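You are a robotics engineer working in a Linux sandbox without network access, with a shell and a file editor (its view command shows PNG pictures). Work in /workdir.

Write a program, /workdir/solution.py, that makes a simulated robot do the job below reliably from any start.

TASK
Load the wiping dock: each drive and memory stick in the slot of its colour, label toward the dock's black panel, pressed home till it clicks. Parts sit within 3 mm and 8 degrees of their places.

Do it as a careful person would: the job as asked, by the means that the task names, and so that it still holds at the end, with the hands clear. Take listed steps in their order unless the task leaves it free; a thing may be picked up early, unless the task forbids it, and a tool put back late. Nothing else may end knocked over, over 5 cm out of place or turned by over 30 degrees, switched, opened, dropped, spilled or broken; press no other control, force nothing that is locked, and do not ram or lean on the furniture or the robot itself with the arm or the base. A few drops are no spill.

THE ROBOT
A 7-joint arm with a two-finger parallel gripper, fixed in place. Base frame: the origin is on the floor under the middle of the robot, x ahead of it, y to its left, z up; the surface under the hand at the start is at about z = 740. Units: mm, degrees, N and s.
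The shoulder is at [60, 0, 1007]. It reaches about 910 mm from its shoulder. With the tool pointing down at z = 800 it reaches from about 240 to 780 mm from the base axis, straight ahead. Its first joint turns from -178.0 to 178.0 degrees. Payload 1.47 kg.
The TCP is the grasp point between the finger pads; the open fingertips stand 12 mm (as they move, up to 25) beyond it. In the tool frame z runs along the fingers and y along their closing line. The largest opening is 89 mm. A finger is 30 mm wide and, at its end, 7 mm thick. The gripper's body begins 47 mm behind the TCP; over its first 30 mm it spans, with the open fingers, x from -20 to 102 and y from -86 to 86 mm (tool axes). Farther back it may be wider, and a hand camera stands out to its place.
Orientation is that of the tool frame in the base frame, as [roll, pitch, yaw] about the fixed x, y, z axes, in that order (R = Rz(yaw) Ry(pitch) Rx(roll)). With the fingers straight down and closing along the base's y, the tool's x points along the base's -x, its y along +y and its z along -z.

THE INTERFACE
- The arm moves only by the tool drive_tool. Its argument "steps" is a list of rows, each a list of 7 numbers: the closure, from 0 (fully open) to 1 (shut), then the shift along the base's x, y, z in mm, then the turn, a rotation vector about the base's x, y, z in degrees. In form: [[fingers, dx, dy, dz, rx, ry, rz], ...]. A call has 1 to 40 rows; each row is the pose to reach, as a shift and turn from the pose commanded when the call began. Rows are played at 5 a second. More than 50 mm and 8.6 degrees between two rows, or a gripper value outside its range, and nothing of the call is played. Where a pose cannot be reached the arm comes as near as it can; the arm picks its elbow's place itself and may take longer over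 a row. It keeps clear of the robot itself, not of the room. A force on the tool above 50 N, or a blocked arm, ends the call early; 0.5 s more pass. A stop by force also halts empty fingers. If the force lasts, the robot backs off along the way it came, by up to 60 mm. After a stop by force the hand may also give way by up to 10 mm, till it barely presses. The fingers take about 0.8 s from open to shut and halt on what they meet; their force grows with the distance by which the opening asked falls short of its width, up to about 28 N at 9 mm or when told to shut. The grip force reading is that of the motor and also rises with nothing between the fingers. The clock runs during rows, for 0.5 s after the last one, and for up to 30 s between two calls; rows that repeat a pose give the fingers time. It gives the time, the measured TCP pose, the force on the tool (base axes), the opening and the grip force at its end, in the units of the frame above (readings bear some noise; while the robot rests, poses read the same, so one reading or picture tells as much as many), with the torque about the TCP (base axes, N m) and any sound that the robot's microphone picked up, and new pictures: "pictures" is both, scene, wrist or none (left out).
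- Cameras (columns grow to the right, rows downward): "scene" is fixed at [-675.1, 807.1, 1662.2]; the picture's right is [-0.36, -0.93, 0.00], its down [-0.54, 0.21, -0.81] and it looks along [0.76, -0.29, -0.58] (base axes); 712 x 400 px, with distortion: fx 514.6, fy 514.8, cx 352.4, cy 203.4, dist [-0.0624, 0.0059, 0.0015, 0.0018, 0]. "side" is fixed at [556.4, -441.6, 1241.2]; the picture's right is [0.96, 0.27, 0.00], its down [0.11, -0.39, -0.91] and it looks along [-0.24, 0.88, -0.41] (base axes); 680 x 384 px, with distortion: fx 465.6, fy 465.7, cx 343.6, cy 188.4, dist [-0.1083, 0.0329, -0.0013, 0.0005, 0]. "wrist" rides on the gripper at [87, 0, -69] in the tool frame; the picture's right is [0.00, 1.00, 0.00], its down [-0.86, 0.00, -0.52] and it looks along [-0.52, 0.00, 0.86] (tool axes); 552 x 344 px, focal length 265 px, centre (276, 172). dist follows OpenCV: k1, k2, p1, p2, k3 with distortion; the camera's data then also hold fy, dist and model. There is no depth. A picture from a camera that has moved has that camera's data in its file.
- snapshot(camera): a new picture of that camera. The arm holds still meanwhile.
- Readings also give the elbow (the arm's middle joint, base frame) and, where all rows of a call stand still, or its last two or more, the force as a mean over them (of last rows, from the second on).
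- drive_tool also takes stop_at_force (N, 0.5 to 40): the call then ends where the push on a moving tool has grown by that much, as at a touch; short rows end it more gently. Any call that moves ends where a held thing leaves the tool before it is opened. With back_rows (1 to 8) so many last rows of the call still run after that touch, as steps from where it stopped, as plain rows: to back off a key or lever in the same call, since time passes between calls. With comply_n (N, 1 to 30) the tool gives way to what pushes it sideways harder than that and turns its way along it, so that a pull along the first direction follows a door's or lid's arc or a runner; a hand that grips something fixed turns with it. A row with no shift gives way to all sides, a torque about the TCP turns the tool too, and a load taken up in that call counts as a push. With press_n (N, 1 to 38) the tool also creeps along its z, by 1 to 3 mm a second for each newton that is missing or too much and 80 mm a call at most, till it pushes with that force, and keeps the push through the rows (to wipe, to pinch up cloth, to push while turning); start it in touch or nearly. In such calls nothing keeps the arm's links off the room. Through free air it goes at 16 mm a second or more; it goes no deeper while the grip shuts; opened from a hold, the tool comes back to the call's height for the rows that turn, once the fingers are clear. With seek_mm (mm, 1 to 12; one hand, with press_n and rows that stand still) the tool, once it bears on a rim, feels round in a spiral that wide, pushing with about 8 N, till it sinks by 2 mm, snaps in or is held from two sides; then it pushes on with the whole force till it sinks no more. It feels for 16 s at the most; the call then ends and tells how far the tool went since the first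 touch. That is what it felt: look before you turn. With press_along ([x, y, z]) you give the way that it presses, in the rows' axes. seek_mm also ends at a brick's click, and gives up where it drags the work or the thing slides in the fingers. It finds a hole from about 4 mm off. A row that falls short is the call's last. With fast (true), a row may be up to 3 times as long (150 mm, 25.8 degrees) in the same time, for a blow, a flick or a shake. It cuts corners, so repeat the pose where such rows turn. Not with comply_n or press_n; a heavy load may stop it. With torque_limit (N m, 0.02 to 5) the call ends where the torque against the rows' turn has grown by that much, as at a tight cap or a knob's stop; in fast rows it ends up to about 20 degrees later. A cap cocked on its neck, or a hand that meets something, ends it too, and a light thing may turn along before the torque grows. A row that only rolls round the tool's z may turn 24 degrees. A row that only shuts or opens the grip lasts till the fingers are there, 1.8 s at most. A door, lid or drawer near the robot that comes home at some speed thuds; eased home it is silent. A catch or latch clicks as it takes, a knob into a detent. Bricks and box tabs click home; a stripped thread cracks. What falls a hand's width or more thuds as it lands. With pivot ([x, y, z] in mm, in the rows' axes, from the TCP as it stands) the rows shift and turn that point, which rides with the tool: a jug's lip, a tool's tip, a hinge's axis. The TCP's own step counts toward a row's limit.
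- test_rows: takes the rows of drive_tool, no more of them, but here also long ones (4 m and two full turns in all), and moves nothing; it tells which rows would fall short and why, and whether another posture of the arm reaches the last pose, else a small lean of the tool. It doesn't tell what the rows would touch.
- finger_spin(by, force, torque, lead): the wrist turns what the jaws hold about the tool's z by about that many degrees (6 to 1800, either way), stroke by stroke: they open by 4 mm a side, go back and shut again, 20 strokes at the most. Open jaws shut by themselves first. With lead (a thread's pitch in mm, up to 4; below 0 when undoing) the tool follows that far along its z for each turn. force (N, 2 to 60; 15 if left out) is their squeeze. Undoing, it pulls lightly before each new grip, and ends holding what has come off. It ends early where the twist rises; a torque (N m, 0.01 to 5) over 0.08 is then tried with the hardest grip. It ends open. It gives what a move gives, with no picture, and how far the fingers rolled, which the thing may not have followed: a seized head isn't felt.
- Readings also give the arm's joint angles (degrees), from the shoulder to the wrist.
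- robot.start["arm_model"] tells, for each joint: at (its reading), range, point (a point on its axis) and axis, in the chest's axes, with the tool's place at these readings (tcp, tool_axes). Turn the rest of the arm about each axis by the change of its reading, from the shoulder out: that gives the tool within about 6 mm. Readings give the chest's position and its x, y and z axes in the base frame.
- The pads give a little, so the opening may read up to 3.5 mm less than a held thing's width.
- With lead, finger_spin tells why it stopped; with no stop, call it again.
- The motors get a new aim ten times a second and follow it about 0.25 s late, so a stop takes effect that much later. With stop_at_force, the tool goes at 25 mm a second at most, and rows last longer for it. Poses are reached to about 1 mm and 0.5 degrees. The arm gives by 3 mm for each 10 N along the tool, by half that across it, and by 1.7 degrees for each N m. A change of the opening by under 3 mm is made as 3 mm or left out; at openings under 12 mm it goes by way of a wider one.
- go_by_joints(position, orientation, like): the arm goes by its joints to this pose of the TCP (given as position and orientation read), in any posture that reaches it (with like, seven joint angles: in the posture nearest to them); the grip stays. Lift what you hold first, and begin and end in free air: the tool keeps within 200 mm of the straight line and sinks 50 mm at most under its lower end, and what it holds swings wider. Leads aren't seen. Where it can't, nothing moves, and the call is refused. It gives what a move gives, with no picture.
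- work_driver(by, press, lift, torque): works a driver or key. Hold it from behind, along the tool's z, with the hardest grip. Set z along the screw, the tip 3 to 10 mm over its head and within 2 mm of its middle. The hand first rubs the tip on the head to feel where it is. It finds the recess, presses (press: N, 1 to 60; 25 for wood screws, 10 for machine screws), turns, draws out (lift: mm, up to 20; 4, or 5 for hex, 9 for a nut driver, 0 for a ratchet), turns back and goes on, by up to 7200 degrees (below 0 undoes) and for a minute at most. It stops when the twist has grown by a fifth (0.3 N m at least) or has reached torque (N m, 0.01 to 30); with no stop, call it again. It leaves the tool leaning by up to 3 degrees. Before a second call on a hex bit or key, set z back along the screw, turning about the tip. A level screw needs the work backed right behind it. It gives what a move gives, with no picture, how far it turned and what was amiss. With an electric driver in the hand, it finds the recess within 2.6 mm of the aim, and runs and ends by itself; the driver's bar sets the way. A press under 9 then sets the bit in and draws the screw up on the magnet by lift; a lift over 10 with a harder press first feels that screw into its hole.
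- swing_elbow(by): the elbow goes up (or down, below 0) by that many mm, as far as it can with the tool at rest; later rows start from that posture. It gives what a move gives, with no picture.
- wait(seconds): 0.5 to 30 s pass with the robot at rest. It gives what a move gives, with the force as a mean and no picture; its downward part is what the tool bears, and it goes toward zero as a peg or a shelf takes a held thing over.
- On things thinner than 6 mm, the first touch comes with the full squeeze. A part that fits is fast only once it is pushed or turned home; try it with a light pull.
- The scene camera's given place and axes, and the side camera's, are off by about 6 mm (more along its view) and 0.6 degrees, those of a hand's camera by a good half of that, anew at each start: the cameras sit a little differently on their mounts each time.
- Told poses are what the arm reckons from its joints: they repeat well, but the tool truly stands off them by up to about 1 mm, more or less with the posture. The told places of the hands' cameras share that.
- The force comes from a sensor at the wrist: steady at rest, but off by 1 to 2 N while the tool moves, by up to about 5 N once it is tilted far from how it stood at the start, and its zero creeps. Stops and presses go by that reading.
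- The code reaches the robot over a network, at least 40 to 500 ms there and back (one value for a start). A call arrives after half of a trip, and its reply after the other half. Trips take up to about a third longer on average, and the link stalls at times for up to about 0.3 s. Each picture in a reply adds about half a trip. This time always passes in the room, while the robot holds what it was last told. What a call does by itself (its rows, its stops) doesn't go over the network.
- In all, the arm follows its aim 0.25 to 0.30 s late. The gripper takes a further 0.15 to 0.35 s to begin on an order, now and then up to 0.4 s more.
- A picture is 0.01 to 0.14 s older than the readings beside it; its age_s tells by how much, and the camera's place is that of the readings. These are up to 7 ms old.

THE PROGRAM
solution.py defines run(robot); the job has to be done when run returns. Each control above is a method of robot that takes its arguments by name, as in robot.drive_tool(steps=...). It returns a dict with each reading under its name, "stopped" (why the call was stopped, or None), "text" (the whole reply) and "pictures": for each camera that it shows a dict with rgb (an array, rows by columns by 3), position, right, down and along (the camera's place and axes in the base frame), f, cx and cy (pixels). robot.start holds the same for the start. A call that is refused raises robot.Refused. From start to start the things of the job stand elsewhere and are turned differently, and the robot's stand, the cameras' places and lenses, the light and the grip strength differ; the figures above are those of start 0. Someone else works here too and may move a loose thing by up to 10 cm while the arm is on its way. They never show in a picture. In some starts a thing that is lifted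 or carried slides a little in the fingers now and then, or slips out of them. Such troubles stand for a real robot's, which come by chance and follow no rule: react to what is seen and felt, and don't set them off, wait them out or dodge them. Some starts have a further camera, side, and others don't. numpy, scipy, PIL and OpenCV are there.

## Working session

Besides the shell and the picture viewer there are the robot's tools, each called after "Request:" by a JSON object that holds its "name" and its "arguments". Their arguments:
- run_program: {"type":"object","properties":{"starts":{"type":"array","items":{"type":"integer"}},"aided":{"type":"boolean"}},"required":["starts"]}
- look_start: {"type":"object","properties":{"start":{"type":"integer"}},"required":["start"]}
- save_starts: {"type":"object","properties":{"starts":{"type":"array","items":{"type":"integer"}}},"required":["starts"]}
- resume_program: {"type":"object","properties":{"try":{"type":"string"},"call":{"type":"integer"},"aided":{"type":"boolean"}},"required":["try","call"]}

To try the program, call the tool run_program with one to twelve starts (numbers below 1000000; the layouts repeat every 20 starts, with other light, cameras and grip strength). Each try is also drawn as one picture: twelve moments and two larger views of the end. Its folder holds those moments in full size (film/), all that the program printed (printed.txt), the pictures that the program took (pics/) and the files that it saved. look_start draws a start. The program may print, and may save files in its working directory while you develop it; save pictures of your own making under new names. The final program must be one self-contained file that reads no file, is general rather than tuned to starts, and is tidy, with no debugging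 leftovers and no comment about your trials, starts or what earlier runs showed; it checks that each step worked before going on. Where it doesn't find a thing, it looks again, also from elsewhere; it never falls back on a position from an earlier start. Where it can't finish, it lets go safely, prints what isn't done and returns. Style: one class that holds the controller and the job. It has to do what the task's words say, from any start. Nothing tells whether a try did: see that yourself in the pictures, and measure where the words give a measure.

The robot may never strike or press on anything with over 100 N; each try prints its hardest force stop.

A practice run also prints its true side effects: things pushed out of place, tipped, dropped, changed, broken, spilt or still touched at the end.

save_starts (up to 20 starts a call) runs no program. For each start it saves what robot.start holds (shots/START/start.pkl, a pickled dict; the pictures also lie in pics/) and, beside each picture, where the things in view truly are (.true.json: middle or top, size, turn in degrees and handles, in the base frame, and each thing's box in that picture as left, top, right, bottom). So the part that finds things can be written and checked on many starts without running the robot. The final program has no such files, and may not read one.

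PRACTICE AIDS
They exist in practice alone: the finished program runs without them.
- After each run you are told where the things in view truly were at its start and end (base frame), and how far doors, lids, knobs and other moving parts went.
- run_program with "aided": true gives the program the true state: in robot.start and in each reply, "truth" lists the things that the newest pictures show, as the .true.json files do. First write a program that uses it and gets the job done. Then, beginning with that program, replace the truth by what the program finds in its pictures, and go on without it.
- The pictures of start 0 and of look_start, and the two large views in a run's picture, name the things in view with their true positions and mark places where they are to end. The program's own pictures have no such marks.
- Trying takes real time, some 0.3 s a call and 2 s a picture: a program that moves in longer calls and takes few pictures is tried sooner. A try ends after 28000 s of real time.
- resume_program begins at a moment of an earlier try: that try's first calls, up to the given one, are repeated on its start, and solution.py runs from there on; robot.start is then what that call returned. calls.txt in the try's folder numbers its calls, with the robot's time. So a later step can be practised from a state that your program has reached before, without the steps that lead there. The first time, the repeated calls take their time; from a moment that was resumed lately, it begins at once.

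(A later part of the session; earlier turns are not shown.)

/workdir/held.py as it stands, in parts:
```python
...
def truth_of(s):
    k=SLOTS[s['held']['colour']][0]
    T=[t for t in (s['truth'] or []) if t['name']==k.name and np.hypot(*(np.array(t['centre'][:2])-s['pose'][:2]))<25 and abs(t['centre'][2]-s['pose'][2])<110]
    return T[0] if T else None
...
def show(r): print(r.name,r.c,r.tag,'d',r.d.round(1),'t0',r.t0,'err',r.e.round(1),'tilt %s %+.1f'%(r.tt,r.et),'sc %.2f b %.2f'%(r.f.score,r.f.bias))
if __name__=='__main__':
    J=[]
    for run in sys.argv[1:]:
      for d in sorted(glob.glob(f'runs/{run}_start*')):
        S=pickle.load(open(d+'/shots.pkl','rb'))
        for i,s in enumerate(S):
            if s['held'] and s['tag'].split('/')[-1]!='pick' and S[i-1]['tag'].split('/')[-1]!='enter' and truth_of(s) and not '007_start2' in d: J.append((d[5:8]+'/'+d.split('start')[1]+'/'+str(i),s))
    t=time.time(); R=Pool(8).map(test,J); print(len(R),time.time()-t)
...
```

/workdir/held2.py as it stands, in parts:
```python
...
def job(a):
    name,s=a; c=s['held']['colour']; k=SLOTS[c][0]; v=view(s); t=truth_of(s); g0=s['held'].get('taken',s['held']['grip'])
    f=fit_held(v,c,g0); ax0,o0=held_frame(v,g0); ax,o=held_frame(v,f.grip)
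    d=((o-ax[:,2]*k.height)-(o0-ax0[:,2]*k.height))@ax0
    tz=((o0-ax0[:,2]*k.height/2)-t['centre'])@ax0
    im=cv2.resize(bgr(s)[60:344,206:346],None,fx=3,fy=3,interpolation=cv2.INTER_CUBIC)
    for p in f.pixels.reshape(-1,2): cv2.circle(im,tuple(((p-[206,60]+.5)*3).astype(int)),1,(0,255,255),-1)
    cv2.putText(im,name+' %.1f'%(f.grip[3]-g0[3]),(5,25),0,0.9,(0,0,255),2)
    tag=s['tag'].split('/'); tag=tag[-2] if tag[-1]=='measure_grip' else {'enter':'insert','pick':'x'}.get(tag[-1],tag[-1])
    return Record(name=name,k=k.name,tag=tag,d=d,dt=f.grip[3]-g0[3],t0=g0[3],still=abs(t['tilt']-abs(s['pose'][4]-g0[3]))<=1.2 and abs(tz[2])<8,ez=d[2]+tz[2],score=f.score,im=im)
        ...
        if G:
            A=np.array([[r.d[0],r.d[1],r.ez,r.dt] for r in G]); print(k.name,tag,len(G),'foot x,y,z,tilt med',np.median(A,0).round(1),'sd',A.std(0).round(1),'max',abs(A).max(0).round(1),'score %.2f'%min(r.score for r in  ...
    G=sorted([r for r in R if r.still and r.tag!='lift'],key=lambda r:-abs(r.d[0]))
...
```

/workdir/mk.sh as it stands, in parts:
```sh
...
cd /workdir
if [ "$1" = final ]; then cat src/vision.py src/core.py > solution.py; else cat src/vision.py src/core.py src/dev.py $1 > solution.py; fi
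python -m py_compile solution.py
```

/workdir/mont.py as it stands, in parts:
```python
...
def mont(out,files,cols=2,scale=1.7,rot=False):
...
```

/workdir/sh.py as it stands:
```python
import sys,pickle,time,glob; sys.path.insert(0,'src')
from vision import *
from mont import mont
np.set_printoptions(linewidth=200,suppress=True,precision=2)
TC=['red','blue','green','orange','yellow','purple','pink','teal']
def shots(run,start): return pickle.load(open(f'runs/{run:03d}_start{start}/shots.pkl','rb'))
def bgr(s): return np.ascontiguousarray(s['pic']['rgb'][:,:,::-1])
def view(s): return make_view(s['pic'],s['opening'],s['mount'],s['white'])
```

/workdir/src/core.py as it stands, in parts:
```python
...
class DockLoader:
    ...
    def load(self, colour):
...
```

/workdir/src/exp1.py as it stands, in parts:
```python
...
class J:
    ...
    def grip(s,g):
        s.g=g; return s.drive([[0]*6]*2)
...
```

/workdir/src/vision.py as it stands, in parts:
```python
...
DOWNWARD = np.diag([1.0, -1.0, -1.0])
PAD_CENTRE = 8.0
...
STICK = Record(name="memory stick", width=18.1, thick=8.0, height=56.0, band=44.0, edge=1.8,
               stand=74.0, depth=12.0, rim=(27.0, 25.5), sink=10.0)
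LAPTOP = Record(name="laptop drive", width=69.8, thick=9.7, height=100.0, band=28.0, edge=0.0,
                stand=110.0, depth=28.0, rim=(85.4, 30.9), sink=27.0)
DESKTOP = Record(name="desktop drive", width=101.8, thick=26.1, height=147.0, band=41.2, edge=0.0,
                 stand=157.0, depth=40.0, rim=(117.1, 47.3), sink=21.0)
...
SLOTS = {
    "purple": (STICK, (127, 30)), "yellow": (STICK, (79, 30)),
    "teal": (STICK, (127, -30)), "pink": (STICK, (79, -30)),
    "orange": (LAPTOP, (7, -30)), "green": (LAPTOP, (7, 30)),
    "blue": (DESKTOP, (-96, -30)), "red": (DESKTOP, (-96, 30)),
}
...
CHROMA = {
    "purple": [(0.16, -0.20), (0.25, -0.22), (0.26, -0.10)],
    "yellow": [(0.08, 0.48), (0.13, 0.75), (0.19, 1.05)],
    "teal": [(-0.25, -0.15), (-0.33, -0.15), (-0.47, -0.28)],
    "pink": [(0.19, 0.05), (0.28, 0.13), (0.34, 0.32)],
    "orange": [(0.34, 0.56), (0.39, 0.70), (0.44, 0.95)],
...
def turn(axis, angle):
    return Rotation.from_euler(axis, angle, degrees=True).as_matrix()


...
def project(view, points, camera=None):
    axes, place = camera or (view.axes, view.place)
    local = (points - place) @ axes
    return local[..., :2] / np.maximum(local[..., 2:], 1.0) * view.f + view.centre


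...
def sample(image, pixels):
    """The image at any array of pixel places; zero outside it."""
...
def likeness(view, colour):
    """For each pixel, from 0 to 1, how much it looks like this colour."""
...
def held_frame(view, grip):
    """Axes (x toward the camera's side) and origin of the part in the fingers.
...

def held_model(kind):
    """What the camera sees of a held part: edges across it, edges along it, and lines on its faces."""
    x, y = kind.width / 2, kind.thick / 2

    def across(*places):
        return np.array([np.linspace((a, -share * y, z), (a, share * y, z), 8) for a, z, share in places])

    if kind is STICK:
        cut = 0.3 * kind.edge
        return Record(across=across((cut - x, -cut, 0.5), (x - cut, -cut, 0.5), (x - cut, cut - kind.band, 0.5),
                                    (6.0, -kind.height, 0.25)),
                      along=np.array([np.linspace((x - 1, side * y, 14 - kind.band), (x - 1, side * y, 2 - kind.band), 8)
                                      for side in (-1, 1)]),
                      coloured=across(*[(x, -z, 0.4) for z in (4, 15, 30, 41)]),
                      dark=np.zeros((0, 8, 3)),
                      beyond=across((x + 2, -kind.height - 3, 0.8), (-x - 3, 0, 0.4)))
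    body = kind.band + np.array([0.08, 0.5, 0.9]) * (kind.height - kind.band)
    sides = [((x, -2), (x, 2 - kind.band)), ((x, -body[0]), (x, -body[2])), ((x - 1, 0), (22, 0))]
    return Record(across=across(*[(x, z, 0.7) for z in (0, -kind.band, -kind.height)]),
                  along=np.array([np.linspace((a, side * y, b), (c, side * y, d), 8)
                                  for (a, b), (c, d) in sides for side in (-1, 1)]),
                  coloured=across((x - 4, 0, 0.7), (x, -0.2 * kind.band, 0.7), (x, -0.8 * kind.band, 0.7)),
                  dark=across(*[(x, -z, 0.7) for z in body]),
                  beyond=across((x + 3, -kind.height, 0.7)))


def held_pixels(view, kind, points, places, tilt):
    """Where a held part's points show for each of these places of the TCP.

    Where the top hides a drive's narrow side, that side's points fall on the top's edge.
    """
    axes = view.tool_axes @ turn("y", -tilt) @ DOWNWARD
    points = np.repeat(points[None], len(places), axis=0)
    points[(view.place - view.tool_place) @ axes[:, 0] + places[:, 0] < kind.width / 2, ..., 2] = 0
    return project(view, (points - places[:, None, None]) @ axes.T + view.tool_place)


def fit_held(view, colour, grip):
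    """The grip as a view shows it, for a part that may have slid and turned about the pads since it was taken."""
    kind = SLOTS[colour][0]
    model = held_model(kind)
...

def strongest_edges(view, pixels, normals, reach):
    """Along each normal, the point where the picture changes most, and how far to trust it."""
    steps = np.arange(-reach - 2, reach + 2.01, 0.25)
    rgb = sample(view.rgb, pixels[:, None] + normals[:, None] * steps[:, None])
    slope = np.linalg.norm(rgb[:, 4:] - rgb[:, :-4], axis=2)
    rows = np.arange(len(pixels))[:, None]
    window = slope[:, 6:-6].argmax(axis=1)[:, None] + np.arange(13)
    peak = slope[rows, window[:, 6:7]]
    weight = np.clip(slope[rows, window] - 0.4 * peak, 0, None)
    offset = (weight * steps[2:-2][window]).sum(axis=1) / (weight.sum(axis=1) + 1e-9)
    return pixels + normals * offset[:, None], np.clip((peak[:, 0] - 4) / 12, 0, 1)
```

View /workdir/pics/a.png

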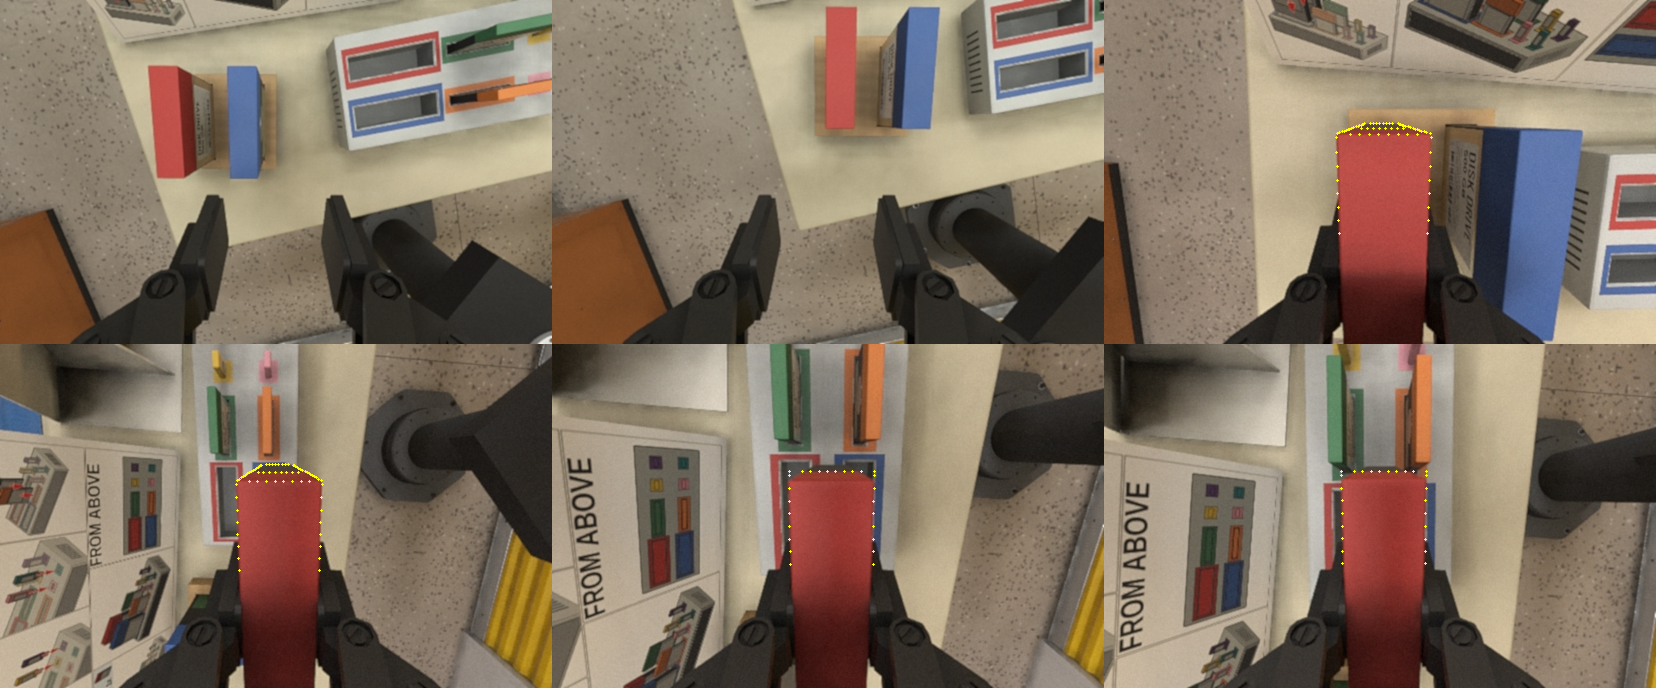

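```bash
cd /workdir && python - <<'E'
s=open('src/vision.py').read()
old=s[s.index("def held_model"):s.index("def strongest_edges")]
new='''def held_model(kind):
    """What the camera sees of a held part: edges across it, edges along it, and lines on and off its faces."""
    x, y = kind.width / 2, kind.thick / 2

    def across(*places):
        return np.array([np.linspace((a, -share * y, z), (a, share * y, z), 8) for a, z, share in places])

    def along(stretches, out=0.0):
        return np.array([np.linspace((a, side * (y + out), b), (c, side * (y + out), d), 8)
                         for (a, b), (c, d) in stretches for side in (-1, 1)])

    if kind is STICK:
        cut = 0.3 * kind.edge
        return Record(across=across((cut - x, -cut, 0.5), (x - cut, -cut, 0.5), (x - cut, cut - kind.band, 0.5),
                                    (6.0, -kind.height, 0.25)),
                      along=along([((x - 1, 14 - kind.band), (x - 1, 2 - kind.band))]),
                      coloured=across(*[(x, -z, 0.4) for z in (4, 15, 30, 41)]),
                      uncoloured=np.zeros((0, 8, 3)), dark=np.zeros((0, 8, 3)),
                      beyond=across((x + 2, -kind.height - 3, 0.8), (-x - 3, 0, 0.4)))
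    body = kind.band + np.array([0.08, 0.5, 0.9]) * (kind.height - kind.band)
    top = [((x - 1, 0), (0.55 * x, 0)), ((0.5 * x, 0), (0, 0))]
    return Record(across=across(*[(x, z, 0.7) for z in (0, -kind.band, -kind.height)]),
                  along=along([((x, -2), (x, 2 - kind.band)), ((x, -body[0]), (x, -body[2]))] + top),
                  coloured=np.concatenate([across((x - 0.8, 0, 0.7), (x, -0.2 * kind.band, 0.7), (x, -0.8 * kind.band, 0.7)),
                                           along(top, -0.7)]),
                  uncoloured=along(top, 0.9),
                  dark=across(*[(x, -z, 0.7) for z in body]),
                  beyond=across((x + 3, -kind.height, 0.7)))


def held_pixels(view, kind, lines, places, tilt):
    """Where a held part's lines show for each of these places of the TCP, and how well each is in sight."""
    axes = view.tool_axes @ turn("y", -tilt) @ DOWNWARD
    past_top = (view.place - view.tool_place) @ axes[:, 0] + places[:, :1] - kind.width / 2
    in_sight = np.where(lines[:, 0, 2] < -1, np.clip(past_top / 4, 0, 1), 1)
    return project(view, (lines - places[:, None, None]) @ axes.T + view.tool_place), in_sight


def fit_held(view, colour, grip):
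    """The grip as a view shows it, for a part that may have slid and turned about the pads since it was taken."""
    kind = SLOTS[colour][0]
    model = held_model(kind)
    logs = cv2.GaussianBlur(np.log(view.rgb + 15), (0, 0), 1.0)
    slopes = [np.linalg.norm(slope, axis=2) for slope in np.gradient(logs, axis=(0, 1))]
    hue = np.array(CHROMA[colour][1], np.float32)
    agreement = view.chroma @ hue / np.linalg.norm(hue) / np.maximum(np.linalg.norm(view.chroma, axis=2), 0.2)
    coloured = np.clip((agreement - 0.5) / 0.4, 0, 1)
    dark = np.clip((0.6 - view.light) / 0.2, 0, 1) * np.clip((0.6 - np.linalg.norm(view.chroma, axis=2)) / 0.2, 0, 1)
    cues = [(model.across, slopes[0] / (slopes[0] + 0.06), 1.0), (model.along, slopes[1] / (slopes[1] + 0.06), 0.5),
            (model.coloured, coloured, 0.3), (model.uncoloured, 1 - coloured, 0.3), (model.dark, dark, 0.3),
            (model.beyond, np.clip(view.light / 0.5, 0, 1) * (1 - likeness(view, colour)), 0.4)]
    cues = [cue for cue in cues if len(cue[0])]

    def on_centre_line(tilt):
        return grip[0] - PAD_CENTRE * (np.sin(np.radians(tilt)) - np.sin(np.radians(grip[3])))

    slides = np.array([[x, 0, z] for x in np.linspace(-2.1, 2.1, 7) for z in np.arange(-5, 26 - grip[2], 0.8)])
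    best_score, state = -np.inf, None
    for tilt in grip[3] + np.arange(-24, 24.1, 0.4):
        places = slides + [on_centre_line(tilt), 0, grip[2]]
        scores = -0.05 * abs(slides[:, 0]) - 0.003 * abs(slides[:, 2]) - 0.008 * abs(tilt - grip[3])
        for lines, image, weight in cues:
            pixels, in_sight = held_pixels(view, kind, lines, places, tilt)
            scores += weight * (in_sight * sample(image, pixels).mean(axis=2) + (1 - in_sight) * 0.55).sum(axis=1)
        if scores.max() > best_score:
            best_score, state = scores.max(), np.array([*places[scores.argmax()], tilt, 0.0])

    edges = np.concatenate([model.across, model.along])
    lengthwise = np.arange(len(edges)) >= len(model.across)
    rough = state
    for reach in (2.0, 1.5):
        (pixels,), (in_sight,) = held_pixels(view, kind, edges, state[None, :3], state[3])
        normals = (pixels[:, -1] - pixels[:, 0])[:, ::-1] * [1, -1]
        normals /= np.linalg.norm(normals, axis=1, keepdims=True) + 1e-9
        normals[lengthwise] *= np.sign(normals[lengthwise, :1] * edges[lengthwise, 0, 1:2])
        normals = np.repeat(normals, edges.shape[1], axis=0)
        found, trust = strongest_edges(view, pixels.reshape(-1, 2), normals, reach)
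        trust *= np.repeat(in_sight, edges.shape[1])

        def residuals(state):
            pixels = held_pixels(view, kind, edges, state[None, :3], state[3])[0].reshape(-1, 2)
            misses = ((pixels - found) * normals).sum(axis=1) + state[4] * np.repeat(lengthwise, edges.shape[1])
            return np.concatenate([trust * np.arcsinh(misses / 0.5) * 0.5, 0.3 * (state - rough)[2:4],
                                   [0.7 * (state[0] - on_centre_line(state[3])), state[1], 4 * state[4]]])

        state = least_squares(residuals, state).x
    return Record(grip=state[:4], bias=state[4], score=best_score / sum(len(lines) * weight for lines, _, weight in cues),
                  misses=residuals(state)[:-5].reshape(len(edges), -1).mean(axis=1), pixels=held_pixels(view, kind, edges, state[None, :3], state[3])[0][0])


'''
open('src/vision.py','w').write(s.replace(old,new))
E
cat > held3.py <<'E'
from held import *
def job(a):
    name,s=a; c=s['held']['colour']; k=SLOTS[c][0]; v=view(s); t=truth_of(s); g0=s['held'].get('taken',s['held']['grip'])
    f=fit_held(v,c,g0); ax,o=held_frame(v,f.grip); cen=o-ax[:,2]*k.height/2
    e=(cen-t['centre'])@ax; tl=np.degrees(np.arccos(min(1,ax[2,2])))
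    ax0,o0=held_frame(v,g0); d=((o-ax[:,2]*k.height)-(o0-ax0[:,2]*k.height))@ax0
    im=cv2.resize(bgr(s)[60:344,206:346],None,fx=3,fy=3,interpolation=cv2.INTER_CUBIC)
    for p in f.pixels.reshape(-1,2): cv2.circle(im,tuple(((p-[206,60]+.5)*3).astype(int)),1,(0,255,255),-1)
    cv2.putText(im,name+' %.1f'%(f.grip[3]-g0[3]),(5,25),0,0.9,(0,0,255),2)
    tag=s['tag'].split('/'); tag=tag[-2] if tag[-1]=='measure_grip' else {'enter':'insert','pick':'x'}.get(tag[-1],tag[-1])
    return Record(name=name,c=c,k=k.name,tag=tag,d=d,dt=f.grip[3]-g0[3],t0=g0[3],still=abs(t['tilt']-abs(s['pose'][4]-g0[3]))<=0.8 and t['tilt']<4,e=e,et=tl-t['tilt'],tt=t['tilt'],f=f,im=im)
if __name__=='__main__':
    J=[]; kinds=[k for k in (STICK,LAPTOP,DESKTOP) if k.name[0] in sys.argv[1]]
    for run in sys.argv[2:]:
      for d in sorted(glob.glob(f'runs/{run}_start*')):
        S=pickle.load(open(d+'/shots.pkl','rb'))
        for i,s in enumerate(S):
            if s['held'] and SLOTS[s['held']['colour']][0] in kinds and S[i-1]['tag']!=s['tag'] and truth_of(s) and not '007_start2' in d and not s['tag'].endswith('pick') and 'lift' not in s['tag']: J.append((d[5:8]+'/'+d.split('start')[1]+'/'+str(i),s))
    R=Pool(2).map(job,J)
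    bad=[r for r in R if abs(r.e[0])>2.5 or abs(r.e[2])>4 or abs(r.et)>2.6]
    for k in kinds:
      for lo,hi in((0,17),(17,40)):
        G=[r for r in R if r.k==k.name and r.still and lo<=r.t0<hi and not any(r is b for b in bad)]
        if G:
            A=np.array([[r.d[0],r.d[1],r.e[2],r.dt] for r in G]); print(k.name,lo,len(G),'foot x,y,z,tilt med',np.median(A,0).round(1),'sd',A.std(0).round(1),'max',abs(A).max(0).round(1),'score %.2f b %.2f'%(min(r.f.score for r in G),np.mean([r.f.bias for r in G])),np.mean([r.f.misses for r in G],0).round(1))
    for r in bad: print(r.name,r.c,r.tag,'t0',r.t0,'dt %.1f'%r.dt,'e',r.e.round(1),'tilt',r.tt,'%+.1f sc %.2f'%(r.et,r.f.score))
    print(len(bad),'bad of',len(R))
    if bad: mont('pics/a.png',[r.im for r in bad[:6]],6,0.7)
E
time python held3.py ld 007 008 009
```

```text
laptop drive 0 64 foot x,y,z,tilt med [-0.1 -0.1  2.4  0.8] sd [1.2 0.3 0.9 0.4] max [3.7 0.8 3.8 1.3] score 0.69 b 0.10 [ 0.2 -0.2  0.2 -0.1 -0.  -0.6 -0.5  0.2  0.2  0.1  0. ]
desktop drive 0 44 foot x,y,z,tilt med [-0.3 -0.   0.9  0.1] sd [1.  0.3 0.6 0.3] max [2.  0.7 1.9 1. ] score 0.72 b 0.19 [ 0.1  0.4  0.1 -0.2 -0.1 -0.4 -0.3  0.2  0.1  0.  -0. ]
desktop drive 17 5 foot x,y,z,tilt med [ 0.7 -0.   0.8  0. ] sd [1.  0.3 0.5 0.6] max [3.  0.5 0.8 1.3] score 0.67 b 0.05 [-0.   0.2  0.1  0.  -0.  -0.  -0.1  0.  -0.  -0.  -0. ]
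007/7/54 orange carry t0 12.0 dt -1.4 e [1.4 0.4 4.1] tilt 2 -1.0 sc 0.83
007/7/55 orange insert t0 12.0 dt -2.8 e [1.2 0.2 5.6] tilt 4 -1.1 sc 0.82
007/7/80 green insert t0 12.0 dt 10.6 e [-11.   -3.5   1.6] tilt 3 +7.9 sc 0.68
008/8/61 red insert t0 12.0 dt 0.6 e [ 0.  -0.9  4.5] tilt 1 -0.6 sc 0.74
009/10/62 red carry t0 10.0 dt 1.2 e [-0.2 -0.1  5.2] tilt 0 +1.1 sc 0.72
009/10/63 red insert t0 10.0 dt 1.1 e [0.3 0.5 4.3] tilt 1 -1.0 sc 0.75
009/10/69 blue carry t0 14.0 dt 0.3 e [ 0.3 -1.2  4.5] tilt 0 +0.4 sc 0.74
009/10/70 blue insert t0 14.0 dt 0.2 e [ 0.2 -1.4  4.5] tilt 1 -0.7 sc 0.71
009/11/80 red insert t0 20.0 dt 0.3 e [ 0.1 -0.5  6.8] tilt 1 -0.7 sc 0.68
009/13/46 green carry t0 14.0 dt -0.5 e [ 2.5 -0.7  2.2] tilt 1 -0.5 sc 0.82
009/13/47 green insert t0 14.0 dt -0.5 e [ 2.6 -0.9  1.8] tilt 1 -0.7 sc 0.82
009/18/44 green carry t0 14.0 dt -3.3 e [1.4 0.6 4.7] tilt 4 -1.0 sc 0.76
009/18/45 green insert t0 14.0 dt -3.2 e [0.8 0.3 5.2] tilt 1 -0.8 sc 0.77
009/19/60 blue carry t0 14.0 dt 0.8 e [0.6 0.2 4.2] tilt 1 -0.4 sc 0.76
009/19/68 red carry t0 16.0 dt 0.3 e [-0.5 -0.7  4.6] tilt 0 +0.6 sc 0.76
15 bad of 158
real	1m18.500s
user	2m32.025s
sys	0m1.243s
```

```bash
cd /workdir && python - <<'E'
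from held import *
for d in sorted(glob.glob('runs/00[89]_start*')):
    S=pickle.load(open(d+'/shots.pkl','rb'))
    s=next((s for s in S if s['dock'] is not None),None)
    if s is None: continue
    z=[round(x['pose'][2]-truth_of(x)['centre'][2]-SLOTS[x['held']['colour']][0].height/2-x['held']['taken'][2],1) for x in S if x['held'] and 'lift' in x['tag'] and truth_of(x)]
    print(d[5:],s['dock'][2].round(1),s['mount'],'f',s['pic']['f'],np.median(z))
S=shots(9,11)
for i in (78,79,80):
    s=S[i]; print(s['pose'],truth_of(s)['centre'],fit_held(view(s),'red',s['held']['taken']).grip)
E
```

```text
008_start2 802.4 [-0.92 -1.71 -1.26  0.   -0.19 -0.3 ] f 265.2 0.55
008_start3 801.8 [ 0.05 -2.47  1.88  0.16 -0.15 -0.03] f 265.2 -0.25
008_start4 802.0 [ 1.03 -0.    6.27  0.22  0.1   0.14] f 265.2 0.3
008_start7 802.3 [ 2.4  -0.04 -4.96 -0.22  0.26 -0.14] f 265.2 0.35
008_start8 801.9 [-0.01 -0.57  0.9   0.01 -0.02  0.05] f 265.2 -0.15000000000000002
009_start10 802.8 [-0.21 -1.31  4.63 -0.17 -0.11  0.19] f 265.2 0.75
009_start11 802.1 [-1.26  1.98 -1.75 -0.02 -0.06 -0.02] f 265.2 0.3
009_start12 802.3 [ 2.28 -0.64 -0.25 -0.02  0.08 -0.36] f 265.2 0.2
009_start13 801.6 [ 2.88  1.3   0.7  -0.13 -0.41  0.01] f 265.2 -0.5
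009_start14 802.5 [ 0.36 -2.06 -4.56 -0.22 -0.18 -0.34] f 265.2 0.45
009_start15 802.1 [-0.46  3.22  1.16  0.02  0.17  0.18] f 265.2 -0.35
009_start16 802.5 [ 1.24 -0.56  3.11 -0.27 -0.35  0.23] f 265.2 0.7
009_start18 802.4 [ 1.35  6.34 -2.73  0.14 -0.28 -0.16] f 265.2 0.3
009_start19 802.1 [ 1.   -0.6  -7.29 -0.29 -0.08 -0.18] f 265.2 0.35
009_start2 802.0 [-0.83 -1.7  -0.86  0.03 -0.2  -0.29] f 265.2 -0.05
[160.9 744.7 910.7  47.2  19.9] [162.0, 745.0, 858.0] [ -0.95  -0.46 -22.47  19.89]
[ 290.9   520.3  1085.2   -40.33   19.9 ] [291.0, 520.0, 1033.0] [ -0.87  -0.5  -22.19  20.1 ]
[315.9  550.9  953.   -40.57  20.2 ] [316.0, 550.0, 900.0] [ -1.12   0.32 -27.42  20.26]
```

```bash
cd /workdir && python - <<'E'
s=open('src/vision.py').read()
s=s.replace("""    return Record(across=across(*[(x, z, 0.7) for z in (0, -kind.band, -kind.height)]),
                  along=along([((x, -2), (x, 2 - kind.band)), ((x, -body[0]), (x, -body[2]))] + top),""",
"""    return Record(across=across((x, 0, 0.7), (x, -kind.band, 0.7), (x - 0.3, -kind.height, 0.7)),
                  along=np.concatenate([along([((x, -2), (x, 2 - kind.band))] + top),
                                        along([((x, -body[0]), (x, -body[2]))], -0.3)]),""")
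open('src/vision.py','w').write(s)
E
python held3.py ld 008 009 | head -3;  python held3.py m 008 009
```

```text
laptop drive 0 49 foot x,y,z,tilt med [ 0.4 -0.1  2.2  0.5] sd [1.2 0.3 0.8 0.4] max [3.9 0.8 3.6 1.1] score 0.72 b 0.01 [ 0.3 -0.4  0.2 -0.1 -0.1  0.2  0.2  0.2  0.1 -0.3 -0.2]
desktop drive 0 34 foot x,y,z,tilt med [ 0.2 -0.   1.   0. ] sd [1.  0.3 0.6 0.4] max [1.9 0.7 2.6 1.2] score 0.72 b 0.18 [ 0.1  0.4  0.1 -0.2 -0.1  0.2  0.1  0.1  0.  -0.3 -0.2]
desktop drive 17 3 foot x,y,z,tilt med [ 0.4 -0.3  0.8  0. ] sd [0.3 0.4 0.  0. ] max [0.9 0.5 0.8 0.1] score 0.67 b 0.07 [ 0.   0.2  0.2  0.  -0.1 -0.1  0.1  0.1 -0.  -0.  -0.2]
memory stick 0 76 foot x,y,z,tilt med [ 0.1  0.   0.3 -0.1] sd [0.7 0.3 1.2 1. ] max [1.9 0.8 3.5 2.4] score 0.70 b -0.20 [ 0.1 -0.1  0.2 -0.2  0.4  0.4]
008/2/43 pink insert t0 14.0 dt -2.6 e [-2.7  0.3 -3.1] tilt 1 +1.3 sc 0.78
008/4/24 pink carry t0 14.0 dt 4.4 e [ 0.5 -0.3  3.5] tilt 5 +4.5 sc 0.70
009/12/16 teal carry t0 14.0 dt -2.9 e [-2.6 -0.6 -2.1] tilt 0 +3.0 sc 0.84
009/12/24 pink insert t0 14.0 dt -2.3 e [-2.7  0.7 -2. ] tilt 2 -1.4 sc 0.79
009/13/39 pink carry t0 14.0 dt -4.2 e [-3.9  0.8 -3.3] tilt 1 +3.0 sc 0.78
009/15/39 pink carry t0 14.0 dt -4.6 e [-1.8 -0.9 -3.6] tilt 1 +4.0 sc 0.78
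009/18/37 pink carry t0 14.0 dt -0.5 e [ 1.6 -0.7  5.6] tilt 1 -0.3 sc 0.79
009/2/16 purple carry t0 14.0 dt -2.7 e [-3.4  0.6 -3.6] tilt 0 +3.0 sc 0.78
009/2/17 purple insert t0 14.0 dt -2.8 e [-3.   0.7 -3.4] tilt 3 -2.5 sc 0.77
009/2/30 teal carry t0 14.0 dt 2.9 e [-2.9 -1.1 -2.5] tilt 0 +3.0 sc 0.74
009/2/38 pink insert t0 14.0 dt -1.7 e [-3.2  0.5 -3.1] tilt 2 -1.0 sc 0.78
11 bad of 113
```

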